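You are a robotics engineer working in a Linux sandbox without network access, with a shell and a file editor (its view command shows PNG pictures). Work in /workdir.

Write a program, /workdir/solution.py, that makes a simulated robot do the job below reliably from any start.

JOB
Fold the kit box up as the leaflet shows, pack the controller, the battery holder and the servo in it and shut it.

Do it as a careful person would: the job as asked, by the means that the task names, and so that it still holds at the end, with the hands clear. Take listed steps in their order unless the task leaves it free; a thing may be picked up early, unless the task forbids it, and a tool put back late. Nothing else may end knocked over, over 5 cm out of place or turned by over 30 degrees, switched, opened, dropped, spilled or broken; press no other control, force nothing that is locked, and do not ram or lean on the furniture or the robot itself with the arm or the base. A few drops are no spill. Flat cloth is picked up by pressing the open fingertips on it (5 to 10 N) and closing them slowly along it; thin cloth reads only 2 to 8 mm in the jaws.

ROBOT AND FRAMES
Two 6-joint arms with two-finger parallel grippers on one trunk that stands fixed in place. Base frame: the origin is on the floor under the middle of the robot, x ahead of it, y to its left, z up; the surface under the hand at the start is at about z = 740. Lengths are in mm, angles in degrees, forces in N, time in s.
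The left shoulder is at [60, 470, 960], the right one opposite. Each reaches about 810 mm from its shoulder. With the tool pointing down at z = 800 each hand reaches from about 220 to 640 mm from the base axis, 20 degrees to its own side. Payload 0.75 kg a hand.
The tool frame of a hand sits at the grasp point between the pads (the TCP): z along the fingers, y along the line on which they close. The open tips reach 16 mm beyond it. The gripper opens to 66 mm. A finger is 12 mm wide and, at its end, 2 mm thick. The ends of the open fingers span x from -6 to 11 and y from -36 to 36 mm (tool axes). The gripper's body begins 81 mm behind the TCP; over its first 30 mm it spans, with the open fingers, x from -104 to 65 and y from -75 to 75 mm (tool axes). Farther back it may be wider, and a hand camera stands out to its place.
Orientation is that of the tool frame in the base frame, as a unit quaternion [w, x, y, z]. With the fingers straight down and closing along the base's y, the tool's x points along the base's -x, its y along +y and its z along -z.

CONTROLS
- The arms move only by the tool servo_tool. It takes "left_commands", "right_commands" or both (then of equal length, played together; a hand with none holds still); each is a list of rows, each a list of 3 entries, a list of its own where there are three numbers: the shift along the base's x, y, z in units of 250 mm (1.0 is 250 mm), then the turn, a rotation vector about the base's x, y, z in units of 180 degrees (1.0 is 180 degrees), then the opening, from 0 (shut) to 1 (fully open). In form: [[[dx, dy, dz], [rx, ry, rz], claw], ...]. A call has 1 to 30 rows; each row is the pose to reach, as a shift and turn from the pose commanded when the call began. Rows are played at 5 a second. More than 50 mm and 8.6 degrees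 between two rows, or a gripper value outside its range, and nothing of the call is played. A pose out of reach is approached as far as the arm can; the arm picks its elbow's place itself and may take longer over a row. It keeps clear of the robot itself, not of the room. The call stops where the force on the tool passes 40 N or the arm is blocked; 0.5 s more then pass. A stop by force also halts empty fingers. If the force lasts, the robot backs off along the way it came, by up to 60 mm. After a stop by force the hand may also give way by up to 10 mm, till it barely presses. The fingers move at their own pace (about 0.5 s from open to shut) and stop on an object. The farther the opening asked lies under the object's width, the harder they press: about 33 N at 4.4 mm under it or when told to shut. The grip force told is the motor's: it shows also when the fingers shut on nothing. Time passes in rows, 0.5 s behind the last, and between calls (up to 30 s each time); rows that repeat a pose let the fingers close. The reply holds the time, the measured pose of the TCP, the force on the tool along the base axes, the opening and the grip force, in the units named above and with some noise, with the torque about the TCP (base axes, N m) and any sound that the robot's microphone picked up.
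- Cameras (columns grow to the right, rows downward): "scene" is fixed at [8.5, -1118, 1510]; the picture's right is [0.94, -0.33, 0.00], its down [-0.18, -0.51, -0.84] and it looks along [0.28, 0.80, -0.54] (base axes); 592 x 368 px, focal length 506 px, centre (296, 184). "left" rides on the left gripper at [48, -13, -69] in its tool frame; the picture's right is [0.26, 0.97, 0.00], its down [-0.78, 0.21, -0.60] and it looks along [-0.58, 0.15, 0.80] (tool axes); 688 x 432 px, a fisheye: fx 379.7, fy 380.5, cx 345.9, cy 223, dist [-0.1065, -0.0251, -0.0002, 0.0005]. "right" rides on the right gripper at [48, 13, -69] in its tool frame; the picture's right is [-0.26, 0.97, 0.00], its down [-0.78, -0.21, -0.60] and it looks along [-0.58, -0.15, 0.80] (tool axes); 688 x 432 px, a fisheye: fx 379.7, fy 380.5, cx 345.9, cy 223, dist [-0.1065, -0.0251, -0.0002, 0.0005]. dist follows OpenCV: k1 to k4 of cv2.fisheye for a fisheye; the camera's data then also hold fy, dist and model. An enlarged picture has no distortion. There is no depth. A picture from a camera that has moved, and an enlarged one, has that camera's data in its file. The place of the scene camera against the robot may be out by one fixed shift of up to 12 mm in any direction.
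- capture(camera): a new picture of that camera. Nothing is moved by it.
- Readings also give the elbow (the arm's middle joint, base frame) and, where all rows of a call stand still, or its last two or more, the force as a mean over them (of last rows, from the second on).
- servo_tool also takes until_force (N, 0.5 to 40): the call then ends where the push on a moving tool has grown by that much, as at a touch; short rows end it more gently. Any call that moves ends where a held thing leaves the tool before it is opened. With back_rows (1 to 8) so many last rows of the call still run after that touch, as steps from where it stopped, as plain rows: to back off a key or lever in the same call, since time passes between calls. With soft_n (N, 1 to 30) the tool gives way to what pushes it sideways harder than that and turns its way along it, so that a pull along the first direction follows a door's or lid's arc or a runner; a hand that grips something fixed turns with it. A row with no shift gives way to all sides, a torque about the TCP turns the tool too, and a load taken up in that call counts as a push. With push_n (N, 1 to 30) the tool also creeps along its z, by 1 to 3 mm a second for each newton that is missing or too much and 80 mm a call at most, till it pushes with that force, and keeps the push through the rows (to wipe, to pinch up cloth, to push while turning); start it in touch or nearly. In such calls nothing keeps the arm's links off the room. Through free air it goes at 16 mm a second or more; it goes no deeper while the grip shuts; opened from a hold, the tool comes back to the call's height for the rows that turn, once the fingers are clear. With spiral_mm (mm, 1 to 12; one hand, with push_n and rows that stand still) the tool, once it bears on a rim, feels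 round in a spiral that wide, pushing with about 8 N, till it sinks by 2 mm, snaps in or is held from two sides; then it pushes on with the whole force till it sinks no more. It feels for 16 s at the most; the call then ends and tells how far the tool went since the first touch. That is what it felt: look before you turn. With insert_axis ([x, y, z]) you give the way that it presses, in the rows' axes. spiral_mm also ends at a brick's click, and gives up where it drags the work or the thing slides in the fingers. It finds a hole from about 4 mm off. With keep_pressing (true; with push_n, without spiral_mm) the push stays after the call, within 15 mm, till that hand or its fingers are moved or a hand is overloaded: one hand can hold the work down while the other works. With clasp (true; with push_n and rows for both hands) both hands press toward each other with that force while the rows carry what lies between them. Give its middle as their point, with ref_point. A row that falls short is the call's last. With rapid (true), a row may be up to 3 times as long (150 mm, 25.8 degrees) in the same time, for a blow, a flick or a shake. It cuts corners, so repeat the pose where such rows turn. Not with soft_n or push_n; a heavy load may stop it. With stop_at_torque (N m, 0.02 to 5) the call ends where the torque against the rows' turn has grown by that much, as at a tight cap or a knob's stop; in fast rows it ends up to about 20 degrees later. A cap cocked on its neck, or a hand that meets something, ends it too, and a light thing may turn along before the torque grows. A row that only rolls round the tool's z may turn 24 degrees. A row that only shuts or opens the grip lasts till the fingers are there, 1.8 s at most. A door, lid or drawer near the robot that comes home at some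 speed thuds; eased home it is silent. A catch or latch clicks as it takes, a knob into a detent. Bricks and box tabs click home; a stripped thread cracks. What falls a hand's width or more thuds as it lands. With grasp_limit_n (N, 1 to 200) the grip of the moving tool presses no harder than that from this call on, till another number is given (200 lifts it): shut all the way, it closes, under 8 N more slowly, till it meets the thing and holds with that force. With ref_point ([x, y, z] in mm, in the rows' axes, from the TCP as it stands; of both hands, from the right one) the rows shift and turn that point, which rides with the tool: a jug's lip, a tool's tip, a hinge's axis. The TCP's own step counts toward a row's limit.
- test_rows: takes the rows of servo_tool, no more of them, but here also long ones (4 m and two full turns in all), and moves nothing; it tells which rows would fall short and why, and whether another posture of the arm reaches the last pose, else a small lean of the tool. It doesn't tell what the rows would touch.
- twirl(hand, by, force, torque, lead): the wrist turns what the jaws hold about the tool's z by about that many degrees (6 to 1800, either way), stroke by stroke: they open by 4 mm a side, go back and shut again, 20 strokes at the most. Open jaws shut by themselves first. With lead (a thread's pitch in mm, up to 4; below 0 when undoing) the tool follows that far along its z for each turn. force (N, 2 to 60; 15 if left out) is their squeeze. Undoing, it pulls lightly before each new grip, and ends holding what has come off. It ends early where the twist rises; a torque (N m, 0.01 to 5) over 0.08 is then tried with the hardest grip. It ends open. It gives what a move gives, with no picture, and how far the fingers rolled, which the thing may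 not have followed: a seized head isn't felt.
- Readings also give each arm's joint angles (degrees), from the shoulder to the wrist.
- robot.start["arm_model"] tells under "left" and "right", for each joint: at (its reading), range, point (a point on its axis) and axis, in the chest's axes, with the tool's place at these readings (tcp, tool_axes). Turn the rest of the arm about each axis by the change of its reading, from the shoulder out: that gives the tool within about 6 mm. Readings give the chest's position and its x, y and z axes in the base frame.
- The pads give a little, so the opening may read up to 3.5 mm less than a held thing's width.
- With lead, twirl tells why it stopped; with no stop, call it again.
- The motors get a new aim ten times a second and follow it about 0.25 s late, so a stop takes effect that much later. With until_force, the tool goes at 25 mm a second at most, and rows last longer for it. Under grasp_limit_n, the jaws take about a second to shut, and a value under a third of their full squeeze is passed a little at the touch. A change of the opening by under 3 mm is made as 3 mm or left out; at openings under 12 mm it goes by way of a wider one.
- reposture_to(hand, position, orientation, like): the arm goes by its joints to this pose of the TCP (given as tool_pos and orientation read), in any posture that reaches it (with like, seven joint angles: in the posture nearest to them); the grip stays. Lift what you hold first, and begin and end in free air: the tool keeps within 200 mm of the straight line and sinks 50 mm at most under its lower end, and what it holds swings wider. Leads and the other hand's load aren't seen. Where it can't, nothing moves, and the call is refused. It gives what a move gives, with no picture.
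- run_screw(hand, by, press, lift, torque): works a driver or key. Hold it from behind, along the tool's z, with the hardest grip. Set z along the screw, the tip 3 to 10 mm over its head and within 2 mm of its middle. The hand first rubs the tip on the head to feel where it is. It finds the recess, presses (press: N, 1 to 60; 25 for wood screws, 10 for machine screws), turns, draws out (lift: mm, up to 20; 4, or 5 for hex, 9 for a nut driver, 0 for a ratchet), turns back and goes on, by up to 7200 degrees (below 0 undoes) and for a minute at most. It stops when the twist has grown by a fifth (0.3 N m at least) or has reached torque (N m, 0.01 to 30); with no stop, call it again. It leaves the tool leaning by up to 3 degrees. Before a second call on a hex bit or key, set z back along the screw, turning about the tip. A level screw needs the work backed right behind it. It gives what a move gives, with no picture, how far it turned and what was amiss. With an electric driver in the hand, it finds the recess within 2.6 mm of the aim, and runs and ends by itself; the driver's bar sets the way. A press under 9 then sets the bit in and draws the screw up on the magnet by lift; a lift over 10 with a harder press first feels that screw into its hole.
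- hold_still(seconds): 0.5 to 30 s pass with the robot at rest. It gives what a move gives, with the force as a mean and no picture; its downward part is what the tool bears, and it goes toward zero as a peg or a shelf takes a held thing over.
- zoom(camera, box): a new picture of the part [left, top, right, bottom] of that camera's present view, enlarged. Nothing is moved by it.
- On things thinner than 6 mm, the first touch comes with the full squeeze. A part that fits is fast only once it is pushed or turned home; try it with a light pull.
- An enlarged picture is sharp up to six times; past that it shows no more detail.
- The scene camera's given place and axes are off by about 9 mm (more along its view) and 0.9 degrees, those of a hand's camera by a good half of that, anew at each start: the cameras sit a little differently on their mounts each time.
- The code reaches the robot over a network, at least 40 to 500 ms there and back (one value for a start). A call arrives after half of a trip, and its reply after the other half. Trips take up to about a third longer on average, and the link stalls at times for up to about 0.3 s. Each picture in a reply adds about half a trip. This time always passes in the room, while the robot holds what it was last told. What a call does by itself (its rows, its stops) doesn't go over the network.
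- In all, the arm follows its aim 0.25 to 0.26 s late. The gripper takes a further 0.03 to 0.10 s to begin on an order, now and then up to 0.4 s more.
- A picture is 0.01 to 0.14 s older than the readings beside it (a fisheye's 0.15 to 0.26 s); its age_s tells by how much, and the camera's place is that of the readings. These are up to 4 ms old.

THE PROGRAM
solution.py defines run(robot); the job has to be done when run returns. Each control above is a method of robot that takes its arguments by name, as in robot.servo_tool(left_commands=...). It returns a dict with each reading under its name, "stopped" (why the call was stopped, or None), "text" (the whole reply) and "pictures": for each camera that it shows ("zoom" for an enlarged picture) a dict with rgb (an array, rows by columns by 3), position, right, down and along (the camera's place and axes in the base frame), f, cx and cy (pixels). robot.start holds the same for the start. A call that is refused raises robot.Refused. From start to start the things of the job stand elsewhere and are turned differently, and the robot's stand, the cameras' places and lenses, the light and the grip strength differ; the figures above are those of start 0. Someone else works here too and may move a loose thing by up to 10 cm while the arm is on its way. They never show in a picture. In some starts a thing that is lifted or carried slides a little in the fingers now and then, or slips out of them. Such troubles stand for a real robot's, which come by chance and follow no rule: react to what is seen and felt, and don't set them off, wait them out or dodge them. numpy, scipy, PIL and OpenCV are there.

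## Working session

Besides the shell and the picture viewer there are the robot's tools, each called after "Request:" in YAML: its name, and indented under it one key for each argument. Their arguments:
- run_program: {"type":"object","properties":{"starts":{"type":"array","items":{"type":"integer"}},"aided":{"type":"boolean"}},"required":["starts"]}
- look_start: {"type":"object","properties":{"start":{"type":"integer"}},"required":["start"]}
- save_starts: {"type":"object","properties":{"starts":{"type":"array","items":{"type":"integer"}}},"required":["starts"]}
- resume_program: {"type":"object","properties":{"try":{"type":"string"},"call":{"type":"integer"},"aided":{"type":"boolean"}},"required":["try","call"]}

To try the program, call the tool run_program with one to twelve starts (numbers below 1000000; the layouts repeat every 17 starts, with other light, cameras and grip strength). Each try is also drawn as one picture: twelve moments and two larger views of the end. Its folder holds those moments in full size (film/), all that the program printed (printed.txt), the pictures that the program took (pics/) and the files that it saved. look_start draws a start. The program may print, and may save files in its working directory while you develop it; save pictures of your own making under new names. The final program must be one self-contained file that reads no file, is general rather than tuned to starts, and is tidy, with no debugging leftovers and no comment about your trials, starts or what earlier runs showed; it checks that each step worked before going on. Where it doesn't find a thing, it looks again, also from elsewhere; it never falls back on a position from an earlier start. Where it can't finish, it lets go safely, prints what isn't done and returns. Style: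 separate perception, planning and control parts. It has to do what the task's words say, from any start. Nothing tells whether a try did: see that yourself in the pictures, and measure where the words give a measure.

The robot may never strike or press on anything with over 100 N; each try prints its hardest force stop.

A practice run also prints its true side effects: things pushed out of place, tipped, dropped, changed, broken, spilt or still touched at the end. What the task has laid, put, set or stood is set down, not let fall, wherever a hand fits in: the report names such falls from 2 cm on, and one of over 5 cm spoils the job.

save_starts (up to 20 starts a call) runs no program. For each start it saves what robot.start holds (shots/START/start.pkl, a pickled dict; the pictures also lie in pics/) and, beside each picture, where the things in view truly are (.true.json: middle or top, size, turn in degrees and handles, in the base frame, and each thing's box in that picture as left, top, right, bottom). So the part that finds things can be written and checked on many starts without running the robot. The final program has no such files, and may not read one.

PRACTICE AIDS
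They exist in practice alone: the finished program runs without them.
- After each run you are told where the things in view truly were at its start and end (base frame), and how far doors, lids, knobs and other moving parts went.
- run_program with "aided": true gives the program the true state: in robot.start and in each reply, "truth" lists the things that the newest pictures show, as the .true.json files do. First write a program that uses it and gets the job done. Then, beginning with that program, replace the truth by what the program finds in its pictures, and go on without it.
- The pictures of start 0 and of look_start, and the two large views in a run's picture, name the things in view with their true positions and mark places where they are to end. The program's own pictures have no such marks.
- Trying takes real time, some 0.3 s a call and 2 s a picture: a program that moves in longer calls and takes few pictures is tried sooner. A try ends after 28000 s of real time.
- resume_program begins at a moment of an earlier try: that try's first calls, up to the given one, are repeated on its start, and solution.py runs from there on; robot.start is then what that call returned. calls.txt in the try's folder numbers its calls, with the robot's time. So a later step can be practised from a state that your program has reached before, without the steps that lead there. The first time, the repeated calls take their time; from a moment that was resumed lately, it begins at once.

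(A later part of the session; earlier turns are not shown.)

```bash
cd /workdir && cat src/e_job.py
```

```text
# ----------------------------------------------------------------------------------------
# Job: looking, moving and holding, as all steps need them
# ----------------------------------------------------------------------------------------

BASE = on_table((0, 0, 0))
REST = {"left": tip((400, 115, 75), attitude(71, -8, 25), FULL_OPENING),
        "right": tip((370, -310, 130), attitude(70, 0, -10), FULL_OPENING)}
ASIDE = {**REST, "left": tip((330, 280, 150), attitude(-45), FULL_OPENING)}
FULL_SQUEEZE = 200


def apart(place, other):
    """How far two places differ, in mm; a degree counts as 2.5 mm."""
    return np.abs(np.subtract(place[:3], other[:3]) * [1, 1, 2.5]).max()


class Bench:
    """The robot at its table, with what it knows of the things there."""

    def __init__(self, robot):
        self.robot = robot
        self.calibrations = {name: Calibration(name, robot.start) for name in SIDES}
        self.motion = Motion(robot, self.calibrations)
        self.arms = self.motion.arms
        self.tracker, self.room = Tracker(self.calibrations), Room()
        self.parts, self.postures, self.dropped = {}, {}, set()
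        self.front_grip = None
        for name in SIDES:
            self.calibrations[name].seat_camera(Picture(name, robot.start["pictures"][name]))

    def picture(self, camera):
        picture = Picture(camera, self.robot.capture(camera=camera)["pictures"][camera])
        if camera in SIDES and not self.calibrations[camera].seated and self.arms[camera].width > FULL_OPENING - 1:
            self.calibrations[camera].seat_camera(picture)
        return picture

    def look(self, hand):
        return self.tracker.update(self.picture(hand))

    def confirm(self, hand):
        """A last look before touching: the box must still be where the hand's way was planned for."""
        expected = self.tracker.place
        self.look(hand)
        if apart(expected, self.tracker.place) > 20:
            raise Failed("the box has moved")

    def measure(self, hinge, hand):
        """A hinge's angle, from where the hand is or else from other sides."""
        frames = panel_frames(self.tracker.angles)
        middle = frames[hinge].apply(PANELS[hinge].outline.mean(0))
        choices = [((yaw,), -2 * abs(about_z(yaw)[:, 0] @ frames[hinge].R[:, 2])) for yaw in range(0, 360, 45)]
        self.look(hand)
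        while self.tracker.doubt(hinge) > 4:
            if len(choices) < 5:
                raise Failed(f"the {hinge} does not show")
            best = self.choose(hand, lambda yaw: [view_towards(middle, yaw, middle[2] + 95)], choices)
            choices = [choice for choice in choices if choice[0] != best]
            self.go(100, **{hand: view_towards(middle, *best, middle[2] + 95)})
            self.look(hand)
        return self.tracker.angles[hinge]

    def jostled(self):
        self.tracker.moved(self.tracker.place, 4)

    def do(self, frame=None, squeeze=FULL_SQUEEZE, **paths):
        """Follow paths that are given in the box frame or in another."""
        self.motion.play({name: placed(frame or self.tracker.box, path) for name, path in paths.items()}, grasp_limit_n=squeeze)

    def go(self, height=70, frame=None, **targets):
        """Through free air, at a height or above it, to waypoints."""
        targets = {name: placed(frame or self.tracker.box, [target])[0] for name, target in targets.items()}
        paths = {name: transit(self.arms[name], target, height)
                 for name, target in targets.items() if not self.is_at(name, target, 1)}
        if paths:
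            self.motion.play(paths, free=True)

    def is_at(self, hand, point, tolerance):
        arm = self.arms[hand]
        return np.abs(np.r_[arm.goal.twist_to(point.pose), arm.opening - point.opening, arm.push - point.push]).max() < tolerance

    def rest(self, hand, places=REST):
        """The hand's resting place in the box frame."""
        return placed(self.tracker.box.inverse() @ BASE, [places[hand]])[0]

    def strain(self, hand, path, frame=None, other=None):
        """The path's strain while the other hand stays or goes to a waypoint in the box frame."""
        idle = self.arms[OTHER[hand]]
        other = placed(self.tracker.box, [other])[0] if other else Waypoint(idle.goal, idle.opening, FAST)
        return strain(self.arms[hand], placed(frame or self.tracker.box, path), other, self.room)

    def choose(self, hand, plan, choices, frame=None, other=None):
        """The choice whose path, plan(*choice), suits the hand best."""
        return min(choices, key=lambda choice: choice[1] + self.strain(hand, plan(*choice[0]), frame, other))[0]

    def best_attitude(self, hand, plan, choices, frame=None, other=None):
        return attitude(*self.choose(hand, lambda *lean: plan(attitude(*lean)), choices, frame, other))

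    def hold_down(self, hand, hold, height=70, **targets):
        """One hand presses on the box, unless it does so already, while the other goes to a waypoint."""
        if self.is_at(hand, placed(self.tracker.box, hold)[-1], 7):
            self.go(height, **targets)
        else:
            self.go(height, **{hand: hold[0]}, **targets)
            self.do(**{hand: hold})

    def hold_front(self):
        """The left hand takes the double front wall, unless it has it already."""
        if self.front_grip is None:
            path = hold_front(self.best_attitude("left", hold_front, leaning((0,), (-10, 0, -20))))
            self.go(left=path[0]._replace(opening=FULL_OPENING))
            self.confirm("left")
            self.front_grip = self.grip("left", path, WALL_THICKNESS)
        return self.front_grip

    def grip(self, hand, path, width, frame=None, squeeze=FULL_SQUEEZE):
        """Follow a path that shuts on a thing of a width; gives the grip at the height where it took hold."""
        arm = self.arms[hand]
        self.do(frame, squeeze, **{hand: path})
        if not max(1, width - 4.5) < arm.width < width + 4.5:
            raise Failed(f"the {hand} hand has shut on {arm.width:.0f} mm, not on {width:.0f} mm")
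        return lifted(path[-1], arm.pose.p[2] - arm.goal.p[2])

    def release_front(self):
        if self.front_grip is not None:
            grip, self.front_grip = self.front_grip, None
            self.do(left=let_go(grip, 30, 42))

    def carry_box(self, hand, grip, place):
        """Slide the box, held by a grip, to a place."""
        if apart(place, self.tracker.place) > 6:
            self.motion.play({hand: carry(grip, self.tracker.place, place, self.tracker.angles, self.room)})
            self.tracker.moved(place, 6)

    def back_off(self):
        """Both hands loosen their hold and draw back from the box. Fingers that are shut on nothing stay shut."""
        self.front_grip = None
        for step in (15, 15, 40):
            low = {name: Waypoint(arm.pose, min(arm.width + 20, FULL_OPENING) * (arm.width > 1), BRISK)
                   for name, arm in self.arms.items() if arm.pose.p[2] < TABLE_Z + 100 or arm.width < FULL_OPENING - 10}
            if low:
                with suppress(Failed):
                    self.motion.play({name: dwell(loose, 0.4) + [loose._replace(pose=loose.pose @ Pose(-step * UP))]
                                      for name, loose in low.items()}, grasp_limit_n=FULL_SQUEEZE)
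        self.tracker.moved(self.tracker.place, 12)
        self.tracker.folded("floor", 0, 0.5)


# ----------------------------------------------------------------------------------------
# Job: the steps. Each starts from what is seen and raises Failed unless it has worked.
# ----------------------------------------------------------------------------------------

FOLDING_PLACE, PACKING_PLACE, SHUTTING_PLACE = (400, -55, -4), (400, 85, -4), (380, -30, -8)
TAB_PLACES = {"far wing": (392, -48, -14), "near wing": (400, -48, -2), "flap": (400, -48, -2)}
SEARCH_POINTS = ((360, 300), (510, 280), (370, 130), (520, 120), (350, -10), (500, -10), (620, 220), (430, 420))
LEAST_EAR = {1: 78, -1: 84}
PART_SQUEEZE = 20
ATTEMPTS = 8


def require(condition, complaint):
    if not condition:
        raise Failed(complaint)


class Job(Bench):
    def steps(self):
        return [("find the box", self.survey),
                *[(f"get the {name} out of the way", partial(self.clear_away, name)) for name in PARTS],
                ("raise one side", partial(self.raise_sides, 1)),
                ("raise the other side", partial(self.raise_sides, 2)),
                *[(f"fold in the {ear_name(s, end)}", partial(self.fold_ear, s, end)) for end in (-1, 1) for s in (-1, 1)],
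                ("roll in the front wall", self.fold_front),
                ("see that the back ears are still in", self.check_back_ears),
                *[(f"fold up the {tab}", partial(self.fold_tab, tab)) for tab in TAB_PLACES],
                *[(f"pack the {name}", partial(self.pack, name)) for name in PACKING],
                ("shut the lid", self.shut_lid)]

    def attempt(self, title, step):
        for _ in range(ATTEMPTS):
            try:
                step()
                return True
            except (Failed, self.robot.Refused, np.linalg.LinAlgError) as trouble:
                print(f"Could not {title}: {trouble}.")
                self.back_off()
                with suppress(Failed):
                    self.look_round()
        return False

    def look_round(self):
        """Both hands look where the box is and how far its panels stand up."""
        views = {"left": view_towards((400, -20, 0), -75, 170), "right": view_towards((400, -160, 0), 75, 170)}
        height = 230 if self.lid_turn() > 35 else 150
        self.go(height, BASE, **views)
        for hand in SIDES:
            self.look(hand)
        for hinge in HINGES:
            if self.tracker.doubt(hinge) > 6 and hinge != "top":
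                with suppress(Failed):
                    self.measure(hinge, "left" if PANELS[hinge].crease[1] > 0 or self.lid_turn() > 35 else "right")
                self.go(height, BASE, **views)

    def survey(self):
        """Finds the flat box and, from several views of it, calibrates the arms and maps the table."""
        scene = self.picture("scene")
        self.tracker.moved(locate_box(scene, scene.told, self.tracker.angles, FOLDING_PLACE, np.arange(-180, 180, 6)), 30)
        y = self.tracker.place[1]
        left, pictures = max(y + 170, 20), []
        for views in ((((300, left - 20, 150), (-45, 0, 0)), ((300, y - 160, 150), (45, 0, 0))),
                      (((420, left + 30, 120), (-115, 5, 20)), ((440, y - 180, 120), (120, 10, -15))),
                      (((360, left, 110), (-90, 0, 10)), ((360, y - 130, 110), (80, 0, -5)))):
            self.go(0, BASE, **{hand: tip(point, attitude(*lean), FULL_OPENING) for hand, (point, lean) in zip(SIDES, views)})
            for picture in map(self.picture, SIDES):
                if self.calibrations[picture.camera].seated and self.tracker.update(picture):
                    pictures.append(picture)
        require(all(sum(picture.camera == hand for picture in pictures) > 1 for hand in SIDES), "it does not show")
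        self.room.add_blank(self.tracker.box)
        for picture in pictures:
            self.scan(picture)

    # The parts

    def scan(self, picture):
        """Note the bare table and the parts in a picture; gives the parts that it shows."""
        camera = self.calibrations[picture.camera].camera_of(picture)
        self.room.add(picture, camera)
        seen = {}
        for name in PARTS:
            for part in postures_of(name, name in self.dropped):
                place = find_part(picture, camera, part)
                if place is not None:
                    seen[name], self.postures[name] = place, part
                    break
        self.parts.update(seen)
        return seen

    def search(self, wanted):
        """The left hand looks over the table until wanted() holds."""
        for turned, (x, y) in product((0, -70), SEARCH_POINTS):
            if wanted():
                return
            yaw = heading(*([x, y] - shoulder(SIDES["left"])[:2])) + turned
            with suppress(Failed):
                self.go(100, BASE, left=view_towards((x, y, 0), yaw, 170), right=REST["right"])
                self.scan(self.picture("left"))
        require(wanted(), "it is nowhere to be seen")

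    def view_part(self, hand, name, place, grip):
        """The part's place as seen from close by, with its yaw counted as in the place expected."""
        self.parts.pop(name, None)
        for view in views_of(grip):
            self.go(75, on_table(place), **{hand: view})
            seen = self.scan(self.picture(hand)).get(name)
            if seen is not None:
                return np.r_[seen[:2], place[2] + wrap(seen[2] - place[2], 180)]
        raise Failed("it is not where it was")

    def plan_grip(self, hand, name):
        """Cost and lean of a hand's best grip on a part."""
        there, aside = on_table(self.parts[name]), self.rest(OTHER[hand], ASIDE)
        return min((own + self.strain(hand, [part_grip(self.postures[name], *lean)], there, aside), lean)
                   for lean, own in GRIP_CHOICES)

    def move_part(self, hand, name, targets, height, tolerance):
        """A hand carries a part, with the fingertips at a height, to the one of targets() that
        suits it best, sets it down and sees that it lies there. A tumbled part cannot be told
        from a black neighbour, so it is enough that the fingers have held it all the way."""
        self.go(100, BASE, **{OTHER[hand]: ASIDE[OTHER[hand]]})
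        for _ in range(ATTEMPTS):
            expected, part = self.parts[name], self.postures[name]
            grip = part_grip(part, *self.plan_grip(hand, name)[1])
            place = self.view_part(hand, name, expected, grip)
            if apart(place, expected) < 25 and part == self.postures[name]:
                break
        target = min(targets(), key=lambda spot: self.strain(hand, [grip], on_table(spot)))
        held = self.grip(hand, close_on(grip, 50), part.width, on_table(place), PART_SQUEEZE)
        del self.parts[name]
        try:
            self.set_down(hand, part, lifted(held, -part.propped), target, height + part.propped)
            self.parts[name] = np.array(target[:3])
            lies = target if part in TUMBLED[name] else self.view_part(hand, name, target, grip)
        except Failed:
            self.dropped.add(name)
            if abs(self.arms[hand].width - part.width) < 4.5:
                self.set_down(hand, part, held, place, height)
            raise
        require(apart(lies, target) < tolerance, "it lies askew")

    def set_down(self, hand, part, held, place, height):
        self.go(height, on_table(place), **{hand: lifted(held, 10)})
        require(self.arms[hand].width > part.width - 8, "it has slipped out of the fingers")
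        down = dwell(held._replace(speed=SLOW, push=-2 * UP), 0.8)
        self.do(on_table(place), PART_SQUEEZE, **{hand: down + let_go(held, part.width + 10, 25)})
< truncated lines 296-350 >
..."right", slit_pinch(s, yaw, roll, lean)[2:3], other=rest)
                    + self.strain("right", start_side(s, yaw, lean), there, rest), yaw, lean)
                   for (yaw, roll, lean), own in leaning((90, -90), (1.3,), (0, -10, -20)))

    def fetch_by_ear(self, s):
        """The right hand pinches a flat back ear from edge to edge and slides the box to the folding place.
        A fingertip that sticks before the slit was pressed too hard, one that skates over it too lightly."""
        _, yaw, lean = self.plan_pinch(s)
        right, force = self.arms["right"], 4.0 - 0.5 * s
        for roll in (1.5, 0.3, 2.7, -0.9):
            pinch = slit_pinch(s, yaw, roll, lean, force)
            self.go(right=lifted(pinch[0], 30), left=self.rest("left"))
            self.confirm("right")
            with suppress(Stopped):
                self.do(right=pinch)
                if abs(right.width - EAR_WIDTH) < 0.6:
                    break
            force *= 0.6 if right.width > EAR_WIDTH else 1.2
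            self.do(right=let_go(pinch[2], pinch[2].opening, 10))
            self.jostled()
        else:
            raise Failed("the fingers get no hold of the ear")
        self.carry_box("right", lifted(pinched_side(s, yaw, lean, 0), 5), self.folding_place())
        require(right.width > EAR_WIDTH - 1.5, "it has slipped out of the fingers")
        return yaw, lean

    def start_side(self, s):
        path = start_side(s, *self.fetch_by_ear(s))
        self.tracker.folded(side_name(s), 14, 7)
        self.tracker.folded(ear_name(s, -1), 0, 3)
        self.do(right=path)
        self.jostled()
        require(self.measure(side_name(s), "right") > 9, "it lies flat again")

    def return_to_station(self):
        """Brings the box back to the folding place if it has got away from there."""
        place, angles = self.folding_place(), self.tracker.angles
        if apart(place, self.tracker.place) < 32:
            return
        standing = [s for s in ACROSS if angles[side_name(s)] > 60]
        if not standing:
            s = min(ACROSS, key=lambda s: angles[side_name(s)])
            self.do(right=let_go(pinched_side(s, *self.fetch_by_ear(s), 0), 58))
            return
        ways = [(hand, hold_side(s, -45 * side, angles[side_name(s)], attitude(yaw, 0, -20 * side)))
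                for (hand, side), s, yaw in product(SIDES.items(), standing, (90, -90))]
        frames = self.tracker.box, on_table(place)
        hand, path = min(ways, key=lambda way: sum(self.strain(*way, frame, self.rest(OTHER[way[0]])) for frame in frames))
        self.go(**{hand: path[0], OTHER[hand]: lifted(self.rest(OTHER[hand]), 40)})
        grip = self.grip(hand, path, CARD)
        self.carry_box(hand, lifted(grip, 2), place)
        self.do(**{hand: let_go(grip, FULL_OPENING, 70)})
        self.look(hand)

    def fold_side(self, s):
        hold = HOLD_FLOOR["left"]
        leans = leaning((90, -90), (15 * s, 10 * s, 5 * s, 0), (0, -10, -20, -30), 6)
        there, back = fold_over(s, self.best_attitude("right", lambda R: fold_over(s, R)[0], leans, other=hold[-1]))
        self.hold_down("left", hold, right=there[0])
        self.confirm("right")
        self.tracker.folded(side_name(s), 72, 25)
        for end in (-1, 1):
            self.tracker.folded(ear_name(s, end), -22, 10)
        self.do(right=there)
        self.robot.hold_still(seconds=8)
        self.do(right=back)
        self.jostled()
        require(self.measure(side_name(s), "right") >= 78, "it leans outwards")

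    def fold_ear(self, s, end):
        self.return_to_station()
        self.swing_in(s, end, HOLD_ENDS["right" if end > 0 else "left"])

    def check_back_ears(self):
        """The back wall cannot come up under an ear that has been pushed outwards."""
        for s in ACROSS:
            ear = ear_name(s, -1)
            self.tracker.folded(ear, self.tracker.angles[ear], 8)
            if self.measure(ear, "right") < LEAST_EAR[-1]:
                hold = [self.hold_front()._replace(push=-10 * UP)]
                self.do(left=hold)
                self.swing_in(s, -1, hold)

    def swing_in(self, s, end, hold):
        hand, ear = "left" if end > 0 else "right", ear_name(s, end)
        plan = partial(swing_ear, s, end, 141 if end > 0 else 147)
        leans = leaning((-90, 90), (-10 * s,), (20 * end, 30 * end))
        there, back = plan(*self.choose(hand, lambda *lean: plan(*lean)[0], leans, other=hold[-1]))
        self.hold_down(OTHER[hand], hold, **{hand: there[0]})
        self.tracker.folded(ear, 75, 25)
        self.tracker.folded(side_name(s), self.tracker.angles[side_name(s)], 4)
        self.do(**{hand: there})
        self.robot.hold_still(seconds=6)
        self.do(**{hand: back})
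        self.jostled()
        require(self.measure(ear, hand) >= LEAST_EAR[end], "it springs open")

    def fold_front(self):
        self.return_to_station()
        if self.tracker.angles["front"] < 25:
            self.start_front()
        if not self.motion.clicks:
            if self.rolled() < 30:
                self.sink_front_ears()
            self.roll_front()
        path = square_wall(self.best_attitude("left", square_wall, leaning((90, -90), (0, -10))))
        self.go(left=path[0])
        self.do(left=path)
        require(self.arms["left"].pose.p[2] > TABLE_Z + WALL - 10, "it does not stay up")
        self.do(left=path[:1])
        require(self.motion.clicks, "its tabs have not clicked home")
        self.jostled()
        for hinge in TRAY_HINGES:
            self.tracker.folded(hinge, 90, 1)

    def start_front(self):
        """Tips the tray so that its front end stays off the table, and raises the front wall from below."""
        plan = partial(tip_tray, self.tracker.angles["near side"], 42)
        path = plan(self.best_attitude("left", plan, leaning((90, -90), (0,), (25, 15)), other=HOLD_ENDS["right"][-1]))
        self.hold_down("right", HOLD_ENDS["right"], left=path[0])
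        self.tracker.folded("back", 9, 5)
        self.do(left=path, squeeze=5)
        under, up = raise_front()
        self.go(110, left=under[0])
        self.do(left=under)
        self.go(40, right=lifted(HOLD_FLOOR["right"][0], 10))
        self.do(right=HOLD_FLOOR["right"])
        self.tracker.folded("front", 35, 20)
        self.do(left=up)
        self.go(0, left=BEFORE_FRONT)
        self.jostled()
        require(self.measure("front", "left") >= 25, "it lies flat again")

    def rolled(self):
        """How far the inner wall has come over: 0 when flat, 180 when home."""
        return max(0, self.tracker.angles["top"] + self.tracker.angles["inner"])

    def sink_front_ears(self):
        """A side that leans outwards lifts its ear into the inner wall's way, so both ears are pushed down."""
        for s in ACROSS:
            path = hold_ear(s, self.best_attitude("left", partial(hold_ear, s), leaning((0,), (-10, -20, -30))))
            self.hold_down("right", HOLD_FLOOR["right"], 110 if s > 0 else 70, left=path[0])
            grip = self.grip("left", path, CARD)
            down = lifted(grip, -3, CREEP)._replace(push=-9 * UP - 2 * s * ALONG_U)
            self.do(left=dwell(down, 1.0) + let_go(down, 36, 38))
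            self.tracker.folded(side_name(s), 90, 2)
        self.tracker.folded("front", self.tracker.angles["front"] - 6, 7)
        require(self.measure("front", "left") >= 20, "it has sunk back")

    def roll_front(self):
        """Rolls the inner wall over the ears and squeezes it home. The joints' friction counts as force and
        may cut a stroke short; the jaws' width tells whether more are needed."""
        def work(stroke):
            with suppress(Stopped):
                self.do(left=stroke, right=HOLD_FLOOR["right"][-1:])
                return True
            return False

        path = roll_in(self.tracker.angles["front"], self.rolled())
        self.hold_down("right", HOLD_FLOOR["right"], 110, left=path[0])
        for hinge, angle, doubt in (("front", 45, 16), ("top", 20, 12), ("inner", 40, 32)):
            self.tracker.folded(hinge, angle, doubt)
        self.do(left=path)
        if not work(bite_wall(15)):
            work(bite_wall(25))
        for _ in range(3):
            if self.arms["left"].width > WALL_THICKNESS + 2.5:
                work(rock_wall())
        require(abs(self.arms["left"].width - WALL_THICKNESS) < 3, "the inner wall does not go in")
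        self.do(right=[lifted(HOLD_FLOOR["right"][0], 28)])
        self.do(left=seat_wall(), squeeze=5)
        if not self.motion.clicks:
            for hinge, angle in (("front", 68), ("top", 60), ("inner", 80)):
                self.tracker.folded(hinge, angle, 13)
            self.jostled()
            self.go(0, left=view_towards((0, 90, 30), -30, 110))
            require(self.measure("front", "left") > 78, "it springs open again")

    # The lid

    def tilt_tray(self, wish):
        """The left hand slides the tray to a place and tips it forward, which lifts the lid off the table."""
        grip = self.hold_front()
        self.carry_box("left", lifted(grip, 2), station(wish, self.tracker.angles, self.room))
        right = Waypoint(self.tracker.box.inverse() @ self.arms["right"].goal, FULL_OPENING, FAST)
        self.do(left=[grip._replace(push=-15 * UP), tilted(grip._replace(push=-15 * UP), 17)],
                right=[lifted(right, max(0, 165 - right.pose.p[2]), FAST)])
        self.tracker.folded("floor", 16, 2)
        self.tracker.folded("back", self.tracker.angles["back"], 3)

    def lid_frame(self, lowered=0.0):
        """The lid as it hangs, a little low to be safe, or on its way down to the table."""
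        angles = self.tracker.angles
        angles["back"] -= 3
        return panel_frames({hinge: angle * (1 - lowered) for hinge, angle in angles.items()})["lid"]

    def lower_tray(self, **paths):
        self.do(left=[self.front_grip._replace(push=-10 * UP)], **paths)
        self.tracker.folded("floor", 0, 0.5)

    def fold_tab(self, tab):
        least = 68 if tab == "flap" else 87.5
        if self.tracker.angles[tab] >= least and self.tracker.doubt(tab) < 4:
            return
        self.tilt_tray(TAB_PLACES[tab])
        leans = leaning((0,), (0, 10, 20)) if tab == "flap" else leaning((90,), (0,), (0, -10, 10, 20, -20))
        catch, lid = partial(catch_tab, tab, self.tracker.angles[tab]), self.tracker.box @ self.lid_frame()
        catch = catch(self.best_attitude("right", lambda R: catch(R)[1:], leans, lid))
        self.go(165, lid, right=catch[0])
        self.confirm("right")
        self.tracker.folded(tab, 70, 28)
        self.do(right=placed(self.lid_frame(), catch))
        for _ in range(2):
            if self.arms["right"].width > 4.5:
                self.do(right=placed(self.lid_frame(), grip_anew(catch[-1])))
        require(1 < self.arms["right"].width < 8, "the fingers have missed it")
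        if tab == "flap":
            self.bend_flap(leans)
        else:
            self.crease_wing(tab, leans)
        self.tracker.folded("back", 0, 3)
        self.tracker.folded("lid", 0, 2)
        self.jostled()
        require(self.measure(tab, "right") >= least, "it leans outwards")

    def bend_flap(self, leans):
        lid = self.tracker.box @ self.lid_frame()
        there, back = roll_tab("flap", 135, self.best_attitude("right", lambda R: roll_tab("flap", 135, R)[0], leans, lid))
        self.do(lid, right=there)
        self.robot.hold_still(seconds=8)
        self.do(lid, right=back)
        self.lower_tray()

    def crease_wing(self, wing, leans):
        R = self.best_attitude("right", lambda R: roll_tab(wing, 130, R)[0], leans)
        over, (flat, back) = roll_tab(wing, 130, R)[0], crease_wing(wing, R)
        down = [placed(self.lid_frame(lowered), over)[0] for lowered in (0.3, 0.65, 1)]
        self.lower_tray(right=down + over + flat + dwell(flat[-1], 1.6) + back)

    def lid_turn(self):
        """How far the lid has come over: 0 on the table, 180 when shut."""
        return self.tracker.angles["back"] + self.tracker.angles["lid"]

    def shut_lid(self):
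        home = behind_lid(89, 90, 0, speed=SLOW)
        if self.lid_turn() < 160:
            self.raise_lid()
            self.tuck_in()
        else:
            self.go(130, left=self.rest("left"), right=lifted(home, 70))
        self.lower_lid("lid", right=[home, home._replace(push=-2.5 * UP)])
        self.robot.hold_still(seconds=8)
        self.do(right=[home, lifted(home, 20, SLOW)])
        self.go(left=view_towards((0, 20, 50), -75, 110), right=self.rest("right"))
        require(not self.scan(self.picture("left")), "the parts still show")
        self.tracker.folded("back", 88, 1)
        self.tracker.folded("lid", 90, 20)
        self.jostled()
        self.measure("lid", "left")
        require(self.lid_turn() > 174, "it comes open again")

    def raise_lid(self):
        """The right hand goes behind the lid and stands it up while the left hand holds the tray."""
        def behind(out):
            angles = self.tracker.angles
            point = behind_lid(angles["back"], angles["lid"], FULL_OPENING, angles["floor"], 26)
            return point._replace(pose=point.pose.shifted(-out * ALONG_V))

        self.hold_front()
        if self.lid_turn() < 35:
            self.tilt_tray(SHUTTING_PLACE)
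        self.go(165, right=lifted(behind(45), 60 * (self.lid_turn() < 35)))
        self.confirm("right")
        self.do(right=[behind(45), behind(0)])
        way = [behind_lid(back, 0, FULL_OPENING) for back in (22, 37, 50, 62, 75, 88) if back > self.lid_turn()]
        for hinge in ("back", "lid"):
            self.tracker.folded(hinge, 45, 20)
        self.lower_tray(right=way + [behind_lid(89, 10, FULL_OPENING)])
        self.release_front()

    def tuck_in(self):
        """The right hand lowers the lid while the left one steadies the tray and then holds the flap back."""
        def lid(*angles):
            return [behind_lid(89, angle, np.interp(angle, [35, 55], [FULL_OPENING, 0]), speed=BRISK if angle < 60 else SLOW)
                    for angle in angles]

        self.go(0, left=STEADY_TRAY[0])
        self.do(left=STEADY_TRAY)
        self.lower_lid("wings", right=lid(22, 35, 45, 55))
        self.do(left=MAKE_WAY)
        self.lower_lid("wings", right=lid(63, 70))
        self.do(left=PUSH_FLAP)
        self.lower_lid("flap", left=GUIDE_FLAP, right=lid(75, 80))
        self.do(left=LEAVE_FLAP)

    def lower_lid(self, what, **paths):
        right = self.arms["right"]
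        self.do(**paths)
        require(right.pose.p[2] - right.goal.p[2] < 12, f"the {what} would not go in")


def run(robot):
    job = Job(robot)
    steps = job.steps()
    while steps and job.attempt(*steps[0]):
        del steps[0]
    job.back_off()
    print("Not done: " + "; ".join(title for title, _ in steps) if steps else "The box is folded, packed and shut.")
```

```bash
cd /workdir && sed -n 290,356p src/e_job.py
```

```text
    def set_down(self, hand, part, held, place, height):
        self.go(height, on_table(place), **{hand: lifted(held, 10)})
        require(self.arms[hand].width > part.width - 8, "it has slipped out of the fingers")
        down = dwell(held._replace(speed=SLOW, push=-2 * UP), 0.8)
        self.do(on_table(place), PART_SQUEEZE, **{hand: down + let_go(held, part.width + 10, 25)})

    def clear_away(self, name):
        """Moves a part that lies where the box is to be folded. If it is too far for the left hand,
        the right one passes it on."""
        def targets(hand):
            place, others = self.parts[name], [self.parts[other] for other in PARTS if other != name]
            return [(*parking_spot(hand, place, others, self.room), place[2] + turned) for turned in range(-135, 136, 45)]

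        self.search(lambda: len(self.parts) == len(PARTS) and self.room.has_shown(SEARCH_POINTS[:2]))
        if self.plan_grip("left", name)[0] > self.plan_grip("right", name)[0] + 12:
            self.move_part("right", name, partial(targets, "right"), 44, 25)
        if self.parts[name][1] < PARKING_Y - 20:
            self.move_part("left", name, partial(targets, "left"), 44, 25)

    def pack(self, name):
        """The tray is brought near the part, but leaves room for the fingers round it."""
        def targets():
            spot = self.tracker.box.apply([*PACKING[name], 0])
            return [(*spot[:2], self.tracker.place[2] + turned, CARD) for turned in (0, 180)]

        self.search(lambda: name in self.parts)
        x, y, yaw = PACKING_PLACE
        if self.parts[name][1] > self.tracker.place[1] + HALF_DEPTH:
            y = np.clip(self.parts[name][1] - 175, y - 70, y)
        place = station((x, y, yaw), self.tracker.angles, self.room)
        if apart(place, self.tracker.place) > 30:
            self.carry_box("left", lifted(self.hold_front(), 2), place)
        self.release_front()
        self.go(75, left=view_towards((0, 20, 0), -45, 110), right=self.rest("right"))
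        self.jostled()
        require(self.look("left"), "the box does not show")
        self.move_part("left", name, targets, 72, 12)

    # The tray

    def raise_sides(self, count):
        """Raises the side that is easier to get at, until so many stand."""
        angles = self.tracker.angles
        lying = [s for s in ACROSS if angles[side_name(s)] < 78]
        if len(lying) > 2 - count:
            s = min(lying, key=lambda s: self.plan_pinch(s)[0] - 1000 * (angles[side_name(s)] > 9))
            if angles[side_name(s)] <= 9:
                self.start_side(s)
            self.return_to_station()
            self.fold_side(s)

    def folding_place(self):
        flat = self.tracker.angles["far side"] < 60
        fingers = [(152, -50, 3)] if flat else [(134, v, 19) for v in (-115, 115)]
        return station(FOLDING_PLACE, self.tracker.angles, self.room, fingers)

    def plan_pinch(self, s):
        """Cost, yaw and lean of the right hand for pinching a back ear here and tipping it up at the folding place."""
        there, rest = on_table(self.folding_place()), self.rest("left")
        return min((own + self.strain("right", slit_pinch(s, yaw, roll, lean)[2:3], other=rest)
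                    + self.strain("right", start_side(s, yaw, lean), there, rest), yaw, lean)
                   for (yaw, roll, lean), own in leaning((90, -90), (1.3,), (0, -10, -20)))

    def fetch_by_ear(self, s):
        """The right hand pinches a flat back ear from edge to edge and slides the box to the folding place.
        A fingertip that sticks before the slit was pressed too hard, one that skates over it too lightly."""
```

```bash
cd /workdir && cat src/d_planning.py
```

```text
# ----------------------------------------------------------------------------------------
# Planning: paths of the hands, in the box frame unless said otherwise
# ----------------------------------------------------------------------------------------

ALONG_U, ALONG_V = np.eye(3)[:2]
NO_PUSH = np.zeros(3)


def attitude(yaw, lean_u=0.0, lean_v=0.0):
    """A hand that points down and leans towards +u and +v. At yaw 0 it closes along v and its
    camera looks towards +u."""
    pitch, roll, _ = np.array([lean_u, lean_v, 0.0]) @ about_z(yaw)
    return about_z(yaw) @ about_x(-roll) @ about_y(pitch) @ DOWN


def tip(point, R, opening, speed=BRISK, finger=None, push=NO_PUSH):
    """A waypoint with the fingertips' lowest corner at the height of a point and their middle over
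    it; with finger, a direction, only the fingertip on that side counts."""
    sides = [-1, 1] if finger is None else [np.sign(R[:, 1] @ finger)]
    middle = R @ [0, np.mean(sides) * opening / 2, 0]
    lowest = min(R[2] @ [x, s * (opening / 2 + y), 0] for s in sides for x in (-4.8, 5.0) for y in (0, 2.35))
    return Waypoint(Pose(np.subtract(point, [middle[0], middle[1], lowest]), R), opening, speed, np.asarray(push, float))


def placed(frame, path):
    """A path given in a frame, in that frame's parent."""
    return [point._replace(pose=frame @ point.pose, push=frame.R @ point.push) for point in path]


def lifted(point, by, speed=BRISK):
    return Waypoint(point.pose.shifted(by * UP), point.opening, speed)


def dwell(point, seconds):
    return [point] * round(seconds * ROWS_PER_SECOND)


def transit(arm, target, height):
    """In the base frame: up to a height over the table, across and down to the target. The hand
    turns as it would by its joints, which keeps them within their ranges."""
    start, end = (pose.shifted(UP * max(0, TABLE_Z + height - pose.p[2])) for pose in (arm.goal, target.pose))
    first, last = arm.calibration.joints(start), arm.calibration.joints(end)
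    count = 1 + int(np.abs(last - first).max() / 35)
    across = [Pose(start.p + part * (end.p - start.p), arm.calibration.hand(first + part * (last - first)).R)
              for part in np.arange(1, count + 1) / count]
    path = [Waypoint(start, arm.opening, FAST)] * int(start.p[2] > arm.goal.p[2])
    return path + [Waypoint(pose, target.opening, FAST) for pose in across + [target.pose] * int(end.p[2] > target.pose.p[2])]


def rim_points(angles):
    frames = panel_frames(angles)
    return np.vstack([frames[name].apply(RIMS.points[RIMS.panel == k][::2]) for k, name in enumerate(HINGES)])


def carry(grip, start, end, angles, room):
    """In the base frame: the path of a hand that holds the box by a grip from one place to another,
    swerving where the leaflet is in the way."""
    rims = rim_points(angles)
    places = np.linspace(start, end, 2 + int(max(abs(end[2] - start[2]) / 7, np.linalg.norm(end - start) / 40)))
    for place in places[1:-1]:
        place[0] -= np.clip(14 - room.clearance(on_table(place).apply(rims)).min(), 0, 35)
    return [placed(on_table(place), [grip])[0] for place in places]


def strain(arm, path, other, room):
    """How ill a path in the base frame suits an arm: by its reach, its wrist's ranges, and nearness to
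    the platform, to the leaflet and to the other hand, which stands at a waypoint."""
    q = np.unwrap([arm.calibration.joints(point.pose) for point in path], period=360, axis=0)
    hull = np.vstack([point.pose.apply(hand_hull(round(point.opening))) for point in path])
    reach = max(np.linalg.norm(point.pose.apply(-WRIST_TO_TIP) - shoulder(arm.side)) for point in path)
    platform = np.maximum(hull[:, 0] - PLATFORM_EDGE, hull[:, 2] - PLATFORM_TOP).min()
    hands = cKDTree(other.pose.apply(hand_hull(round(other.opening)))).query(hull, distance_upper_bound=45)[0].min()
    excess = [(reach - 490) / 22, (30 - q[:, 4].min()) / 6, (q[:, 4].max() - 108) / 4, (np.abs(q[:, 5]).max() - 150) / 3,
              (28 - platform) / 5, (5 - room.clearance(hull).min()) / 5, (45 - hands) / 10]
    return (np.maximum(0, excess) ** 2).sum() + abs(q[0, 5] - arm.q[5]) / 200


def station(wish, angles, room, fingers=()):
    """The place for the box that is most like the wished one, yet keeps it and the given points
    for fingers off the leaflet. The near back corner must keep away from the robot."""
    points = np.vstack([rim_points(angles), *fingers])
    corner = [-HALF_WIDTH, -HALF_DEPTH, 0]

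    def cost(place):
        box = on_table(place)
        overlap = max(0, 5 - room.clearance(box.apply(points)).min())
        nearer = (on_table(wish).apply(corner) - box.apply(corner))[0]
        return (overlap / 2) ** 2 + (nearer / 8) ** 2 + ((place[2] - wish[2]) / 5) ** 2

    changes = product(np.arange(-80.0, 1, 4), range(-8, 15, 2))
    return min((np.add(wish, [shift, -HALF_WIDTH * sin(turned), turned]) for shift, turned in changes), key=cost)


def leaning(yaws, leans_u=(0,), leans_v=(0,), slack_u=20):
    """Choices (yaw, lean_u, lean_v) with a cost that grows away from the first of each lean."""
    return [((yaw, u, v), ((u - leans_u[0]) / slack_u) ** 2 + ((v - leans_v[0]) / 20) ** 2)
            for yaw in yaws for u in leans_u for v in leans_v]


def press(point, R, force=9.0):
    """Shut fingers come down on a point and stay pressing."""
    down = tip(point, R, 0, SLOW, push=-force * UP)
    return [lifted(down, 10, FAST), lifted(down, 1, SLOW), down]


HOLD_ENDS = {"left": press((0, 115, CARD), attitude(75, -8, 20)), "right": press((0, -115, CARD), attitude(-75, 0, -10))}
HOLD_FLOOR = {"left": press((0, 70, CARD), attitude(75, -8, 25), 11), "right": press((0, -35, CARD), attitude(-80, 0, -30), 12)}
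SLIT_V, SLIT_U, EAR_WIDTH = -99.0, 94.7, 44.5


def slit_pinch(s, yaw, roll, lean, force=4.5):
    """One fingertip slides over the back wall into the slit beside the back ear while the other
    closes in on the ear's outer edge."""
    down = tip((s * 89, SLIT_V, 0), attitude(yaw, s * roll, lean), 62, SLOW, -s * ALONG_U, -force * UP)
    return [lifted(down, 10), lifted(down, 2, SLOW), down] + [
        down._replace(opening=opening, push=down.push * (1 + (62 - opening) / 36))
        for opening in (58.5, 55, 51.5, 51.5, 48, 48, 48, 44.5, 44.5, 44.5, 44.5, 41, 41, 41)]


def pinched_side(s, yaw, lean, angle, push=0.0, opening=41):
    """The hand that pinches the back ear, with the side at an angle."""
    return tip((s * SLIT_U, SLIT_V, angle / 22), attitude(yaw, -s * angle, lean), max(opening, EAR_WIDTH), 1.5 * BRISK,
               -s * ALONG_U, -push * UP)._replace(opening=opening)


def start_side(s, yaw, lean):
    """Tips the pinched side up so that it keeps an angle. The finger leaves the slit upright, or it would jam."""
    loose = pinched_side(s, yaw, lean, 0, opening=58)
    return [pinched_side(s, yaw, lean, angle, push=2) for angle in (0, 24, 38, 51, 20)] + [loose, lifted(loose, 40)]


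def fold_over(s, R):
    """The outer finger goes down past the edge of a side that has been started, and pushes it far over,
    so that it springs back to upright; then the finger comes back with it."""
    crease, outward = np.array([s * HALF_WIDTH, -50, 2]), s * ALONG_U

    def at(angle, force):
        return tip(crease + 43 * (cos(angle) * outward + sin(angle) * UP), R, FULL_OPENING, BRISK, outward,
                   force * (cos(angle) * UP - sin(angle) * outward))

    beside = [tip(crease + (WALL + 6) * outward + height * UP, R, FULL_OPENING, finger=outward) for height in (55, 3)]
    there = [at(angle, np.interp(angle, [120, 155], [2, 6.5 + 1.5 * s])) for angle in np.linspace(12, 156 + 3 * s, 10)]
    back = [at(angle, 0) for angle in np.linspace(130, 76, 4)]
    return beside + there, back + [lifted(back[-1], 25)]


def swing_ear(s, end, top, yaw, lean_u, lean_v):
    """The fingers straddle the ear at one end (1 front, -1 back) of an upright side, turn with it to an angle
    and go back. They push low down and sink all the way, which keeps the side upright."""
    def at(angle, height):
        along = np.array([-s * sin(angle), end * cos(angle), 0])
        turned = np.interp(angle, [-50, 95], [-20, 95])
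        R = attitude(yaw + s * end * turned, lean_u, lean_v)
        return tip([s * HALF_WIDTH, end * EAR_CREASE, height] + 47 * along, R, 46, 1.5 * BRISK,
                   [s * cos(turned), end * sin(turned), 0])

    there = [at(angle, np.interp(angle, [30, top], [19, 12])) for angle in np.linspace(-50, top, 11)]
    back = [at(angle, np.interp(angle, [95, top], [8, 12])) for angle in np.linspace(top, 95, 4)]
    clear = back[-1]._replace(pose=back[-1].pose.shifted([0, 16 * end, 0]))
    return [lifted(there[0], 45)] + there, back[1:] + [clear, lifted(clear, 62, FAST)._replace(opening=FULL_OPENING)]


def tip_tray(side_angle, top, R):
    """A hand takes the near side and tips the tray up about the back crease and part of the way back."""
    grip = tip((-HALF_WIDTH - 34 * cos(side_angle), 55, 34), about_y(side_angle - 90) @ R, 30, SLOW)
    crease = PANELS["back"].crease
    arc = [Waypoint(Pose(crease + about_x(angle) @ (grip.pose.p - crease), grip.pose.R), 0, BRISK,
                    about_x(angle + 15) @ UP * angle / 16)
           for angle in (0, *np.linspace(0, top, 6), top, top, *np.linspace(top, 12, 5))]
    loose = arc[-1]._replace(opening=30)
    return [lifted(grip, 35), grip] + dwell(arc[0], 0.6) + arc + dwell(loose, 0.6) + [lifted(loose, 40)]


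def roll_point(front, rolled, radius):
    """A point on the inner wall's outside, with the front wall at one angle and the rest rolled over it by another."""
    top = min(0.67 * rolled, 90)
    frames = panel_frames({**dict.fromkeys(HINGES, 0), "front": front, "top": top, "inner": rolled - top})
    return frames["inner"].apply([0, INNER_CREASE + radius, 0])


def raise_front():
    """The outer finger goes under the inner wall's end, stands the front wall up and comes back."""
    def at(front, rolled, radius):
        return tip(roll_point(front, rolled, radius), attitude(0, 0, 35), FULL_OPENING, BRISK, ALONG_V)

    beside = at(2, 0, 64)
    under = [lifted(beside, 60), beside, at(3, 0, 38)]
    there = [at(front, 4 + front / 8, np.interp(front, [4, 55], [38, 32])) for front in np.linspace(12, 86, 7)]
    return under, there + there[-2:-5:-1]


BEFORE_FRONT = tip((0, 200, 70), attitude(0, -10, 35), FULL_OPENING)


def roll_in(front, rolled):
    """The inner finger takes the inner wall round and down while the outer one comes up behind the front wall.
    It starts well under the wall and strokes away from the two creases, so that the first folds fully."""
    def at(front, rolled, radius, clear=0.0):
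        point = roll_point(front, rolled, radius)
        lean = np.interp(front + rolled, [90, 150, 200, 260], [35, 18, 14, 0])
        behind = HALF_DEPTH + max(np.interp(rolled, [100, 130], [26, 1]), (WALL + 10) * cos(front + 3))
        opening = (np.interp(front + rolled, [15, 45, 107, 177], [15, 45, 45, FULL_OPENING]) if rolled < 100
                   else (behind - point[1]) / cos(lean))
        push = np.interp(rolled, [15, 40, 100, 170], [0, 6, 6, 0]) * about_x(min(front + rolled, 180)) @ UP
        return tip(point + clear * ALONG_V, attitude(0, -10, lean), min(opening, FULL_OPENING), SLOW, -ALONG_V, push)

    low = max(front - 8, 15)
    slack = (WALL - 22) * max(0.0, sin(79 - low - rolled))
    start = at(low, rolled, 22, slack + 14)._replace(push=NO_PUSH)
    rise = [at(low + part * (86 - low), rolled + part * 14, 22, slack * (1 - part))._replace(speed=BRISK)
            for part in np.linspace(0, 1, 6)]
    stroke = zip(np.linspace(min(rolled + 28, 145), 145, 11), np.linspace(24, 44, 11).clip(max=36))
    return [lifted(start, 40), start] + rise + [at(87, angle, radius) for angle, radius in stroke]


WALL_V, WALL_THICKNESS = 83.0, 8.4


def round_wall(inner, height, lean=0, outer=HALF_DEPTH + 1.5):
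    return tip((0, inner, height), attitude(0, -10, lean), outer - inner, SLOW, -ALONG_V)


def on_wall(v, height, lean=0):
    return tip((0, v, height), attitude(0, -10, lean), 0, SLOW)


def bite_wall(height):
    return [round_wall(62, height + 2), round_wall(66, height), round_wall(74, height)] + dwell(on_wall(80, height - 1), 0.6)


def rock_wall():
    """The jaws open, sink to the rolled wall's foot, shut again and rock, which works the inner wall's tabs
    over the floor to their slots."""
    return (dwell(round_wall(55, 13, outer=100), 0.8) + [round_wall(58, 11, -3), round_wall(64, 11, -5), round_wall(72, 11, -5)]
            + dwell(on_wall(80, 12, -5), 0.8) + [point for lean in (0, 5, 8) for point in dwell(on_wall(81, 13, lean), 0.6)]
            + [on_wall(WALL_V, 12)])


def seat_wall():
    """With a light grip on the double wall: down, so that its tabs go into the slots; then up and away,
    wide open in case it springs apart."""
    down = on_wall(WALL_V, 7)._replace(speed=CREEP, push=-7 * UP)
    away = [on_wall(WALL_V, 9)] + let_go(on_wall(WALL_V, 10), FULL_OPENING, 80)
    return dwell(on_wall(WALL_V, 12), 0.6) + dwell(down, 0.8) + away


def square_wall(R):
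    """Shut fingers, set across the double wall's top, press it level."""
    down = tip((0, WALL_V - 2, WALL + CARD), R, 0, SLOW, push=-11 * UP)
    return [lifted(down, 22), lifted(down, 2, SLOW)] + dwell(down, 0.8)


def close_on(grip, height):
    """The fingers come down round a thing, settle and shut."""
    return [lifted(grip, height, FAST)] + dwell(grip, 0.6) + dwell(grip._replace(opening=0), 0.6)


def hold_front(R):
    return close_on(tip((0, WALL_V, 25), R, 48), 42)


def hold_ear(s, R):
    return close_on(tip((s * 48, EAR_CREASE - 3, 35), R, 36), 35)


def hold_side(s, v, angle, R):
    return close_on(tip((s * (HALF_WIDTH + 30 * cos(angle)), v, 30), R, 36), 38)


def grip_anew(grip):
    return dwell(grip._replace(opening=13), 0.4) + dwell(grip, 0.6)


def let_go(grip, opening, height=45):
    loose = grip._replace(opening=opening, push=NO_PUSH)
    return dwell(loose, 0.4) + [lifted(loose, height)]


PACKING = {"controller": (0, -41), "battery holder": (-33, 27), "servo": (44, 27)}
PARKING_Y = 262.0
GRIP_CHOICES = [((yaw, pitch, roll), (pitch / 20) ** 2 + (roll / 5) ** 2)
                for yaw in (0, 180) for pitch in (0, 12, -12, 24, -24, 35, -35) for roll in (0, 5, -5, 10, -10)]


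def part_grip(part, yaw, pitch, roll):
    """In a part's frame: the open hand round it, with the fingers passing its middle."""
    R = attitude(yaw, pitch, roll)
    return tip((8 * R[0, 2], 0, 6 - 0.4 * abs(roll) + part.propped), R, min(part.width + 20, FULL_OPENING), BRISK)


def parking_spot(hand, place, others, room):
    """A bare spot, clear of the other parts, for a part that a hand takes from a place. The left hand
    puts it beside the box's ways; the right hand puts it where both reach it."""
    spots = room.bare_spots(48)[:, :2]
    left, right = (np.linalg.norm(spots - shoulder(side)[:2], axis=1) for side in SIDES.values())
    fit, cost = spots[:, 0] > PLATFORM_EDGE + 110, np.maximum(left, right)
    if hand == "left":
        fit &= (spots[:, 1] > PARKING_Y) & (left < 570)
        cost = np.linalg.norm(spots - place[:2], axis=1) + 3 * np.maximum(0, np.abs(left - 400) - 100)
    for other in others:
        fit &= np.linalg.norm(spots - other[:2], axis=1) > 98
    if not fit.any():
        raise Failed("there is no bare spot on the table")
    return spots[fit][cost[fit].argmin()]


def view_towards(point, yaw, height):
    """The open hand, with its fingertips at a height and its camera aimed at a point."""
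    back = 0.72 * (height + 85 - point[2]) - 48
    return tip([point[0] - back * cos(yaw), point[1] - back * sin(yaw), height], attitude(yaw), FULL_OPENING, FAST)


def views_of(grip):
    """From where the camera shows all that is to be gripped, close by and farther off."""
    return [Waypoint(grip.pose @ Pose(back), FULL_OPENING, FAST) for back in ([15, 0, -75], [30, 0, -125])]


def on_tab(tab, R, angle, roll, opening, speed=BRISK, clear=0.0):
    """On the flat lid: the outer finger bears on the edge of a tab, 21 mm up from its tip."""
    panel, axis = PANELS[tab], fold_axis(tab)
    edge = panel.crease - 18 * abs(panel.outward[0]) * ALONG_V + turn(angle * axis) @ panel.outward * WING
    point = edge + turn(roll * axis) @ (-21 * UP - (2 + opening / 2) * panel.outward) + clear * panel.outward
    return Waypoint(Pose(point, turn(roll * axis) @ R), opening, speed)


def catch_tab(tab, angle, R):
    """With the lid off the table: the outer finger slants under the tab's edge, and the jaws shut while it
    follows the edge upwards. A tab that stands up already is just pinched."""
    at = partial(on_tab, tab, R)
    if angle > 35:
        roll = max(angle - 85, -22)
        around = at(angle, roll, 40, clear=18)
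        return [lifted(around, 50), around] + dwell(at(roll + 85, roll, 0, SLOW), 0.6)
    beside = at(0, -28, 60, clear=20)
    return [lifted(beside, 90), beside, at(0, -28, 42, SLOW, -3), at(0, -28, 38, SLOW, -3), at(15, -26, 24, CREEP, -3),
            at(33, -24, 14, SLOW, -2)] + dwell(at(63, -22, 0, SLOW), 0.4)


def roll_tab(tab, top, R):
    """The pinched tab is taken over to an angle; then back, and let go."""
    def pinched(angle):
        return on_tab(tab, R, angle, angle - 85, 0, 1.5 * BRISK)

    loose = pinched(0.6 * top)._replace(opening=40)
    return ([pinched(angle) for angle in np.linspace(85, top, 4)],
            [pinched(0.8 * top), pinched(0.6 * top), loose, loose, lifted(loose, 60)._replace(opening=FULL_OPENING)])


def crease_wing(wing, R):
    """With the lid on the table and a wing pinched and rolled over: the jaws open and the outer fingertip
    presses the wing flat. Then the hand lets it come up."""
    panel, axis = PANELS[wing], fold_axis(wing)

    def at(angle, radius, roll, opening, force, speed=BRISK):
        point = panel.crease - 18 * ALONG_V + turn(angle * axis) @ (radius * panel.outward - CARD / 2 * UP)
        return tip(point, turn(roll * axis) @ R, opening, speed, panel.outward, -force * UP)

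    back = [at(150, 27, -8, 55, 1), at(120, 27, -8, 55, 0), at(75, 27, -8, FULL_OPENING, 0)]
    return ([at(132, 22, 35, 20, 2, SLOW), at(136, 23, 10, 35, 5), at(150, 26, -8, 50, 8), at(174, 28, -8, 50, 10.5, SLOW)],
            back + [lifted(back[-1], 55)])


def tilted(grip, angle):
    """The hand that holds the front wall, with the tray tilted about its front edge."""
    pivot = PANELS["floor"].crease
    return grip._replace(pose=Pose(pivot + about_x(-angle) @ (grip.pose.p - pivot), about_x(-angle) @ grip.pose.R))


def behind_lid(back, lid, opening, floor=0.0, clear=0.0, speed=2 * BRISK, push=NO_PUSH):
    """The rear fingertip on the outside of the lid, near the flap, with the hinges at these angles."""
    frame = panel_frames({**dict.fromkeys(HINGES, 0), "floor": floor, "back": back, "lid": lid})["lid"]
    return tip(frame.apply([0, -LID_CREASE - 135, -clear]), attitude(0, -8, -35), opening, speed, -ALONG_V, push)


def before_flap(v, height, speed=SLOW, force=0.0):
    """Shut fingers that slant in over the front wall, out of the lid's way."""
    return tip((0, v, height), attitude(0, 0, 42), 0, speed, push=-force * UP)


STEADY_TRAY = [before_flap(72, 63), before_flap(72, 50), before_flap(72, 48, force=5)]
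MAKE_WAY = [before_flap(76, 62), before_flap(102, 80, BRISK)]
PUSH_FLAP = [before_flap(84, 80), before_flap(69, 75)]
GUIDE_FLAP = [before_flap(71, 60, 25)]
LEAVE_FLAP = [before_flap(100, 75), before_flap(135, 120, FAST)._replace(opening=FULL_OPENING)]
```

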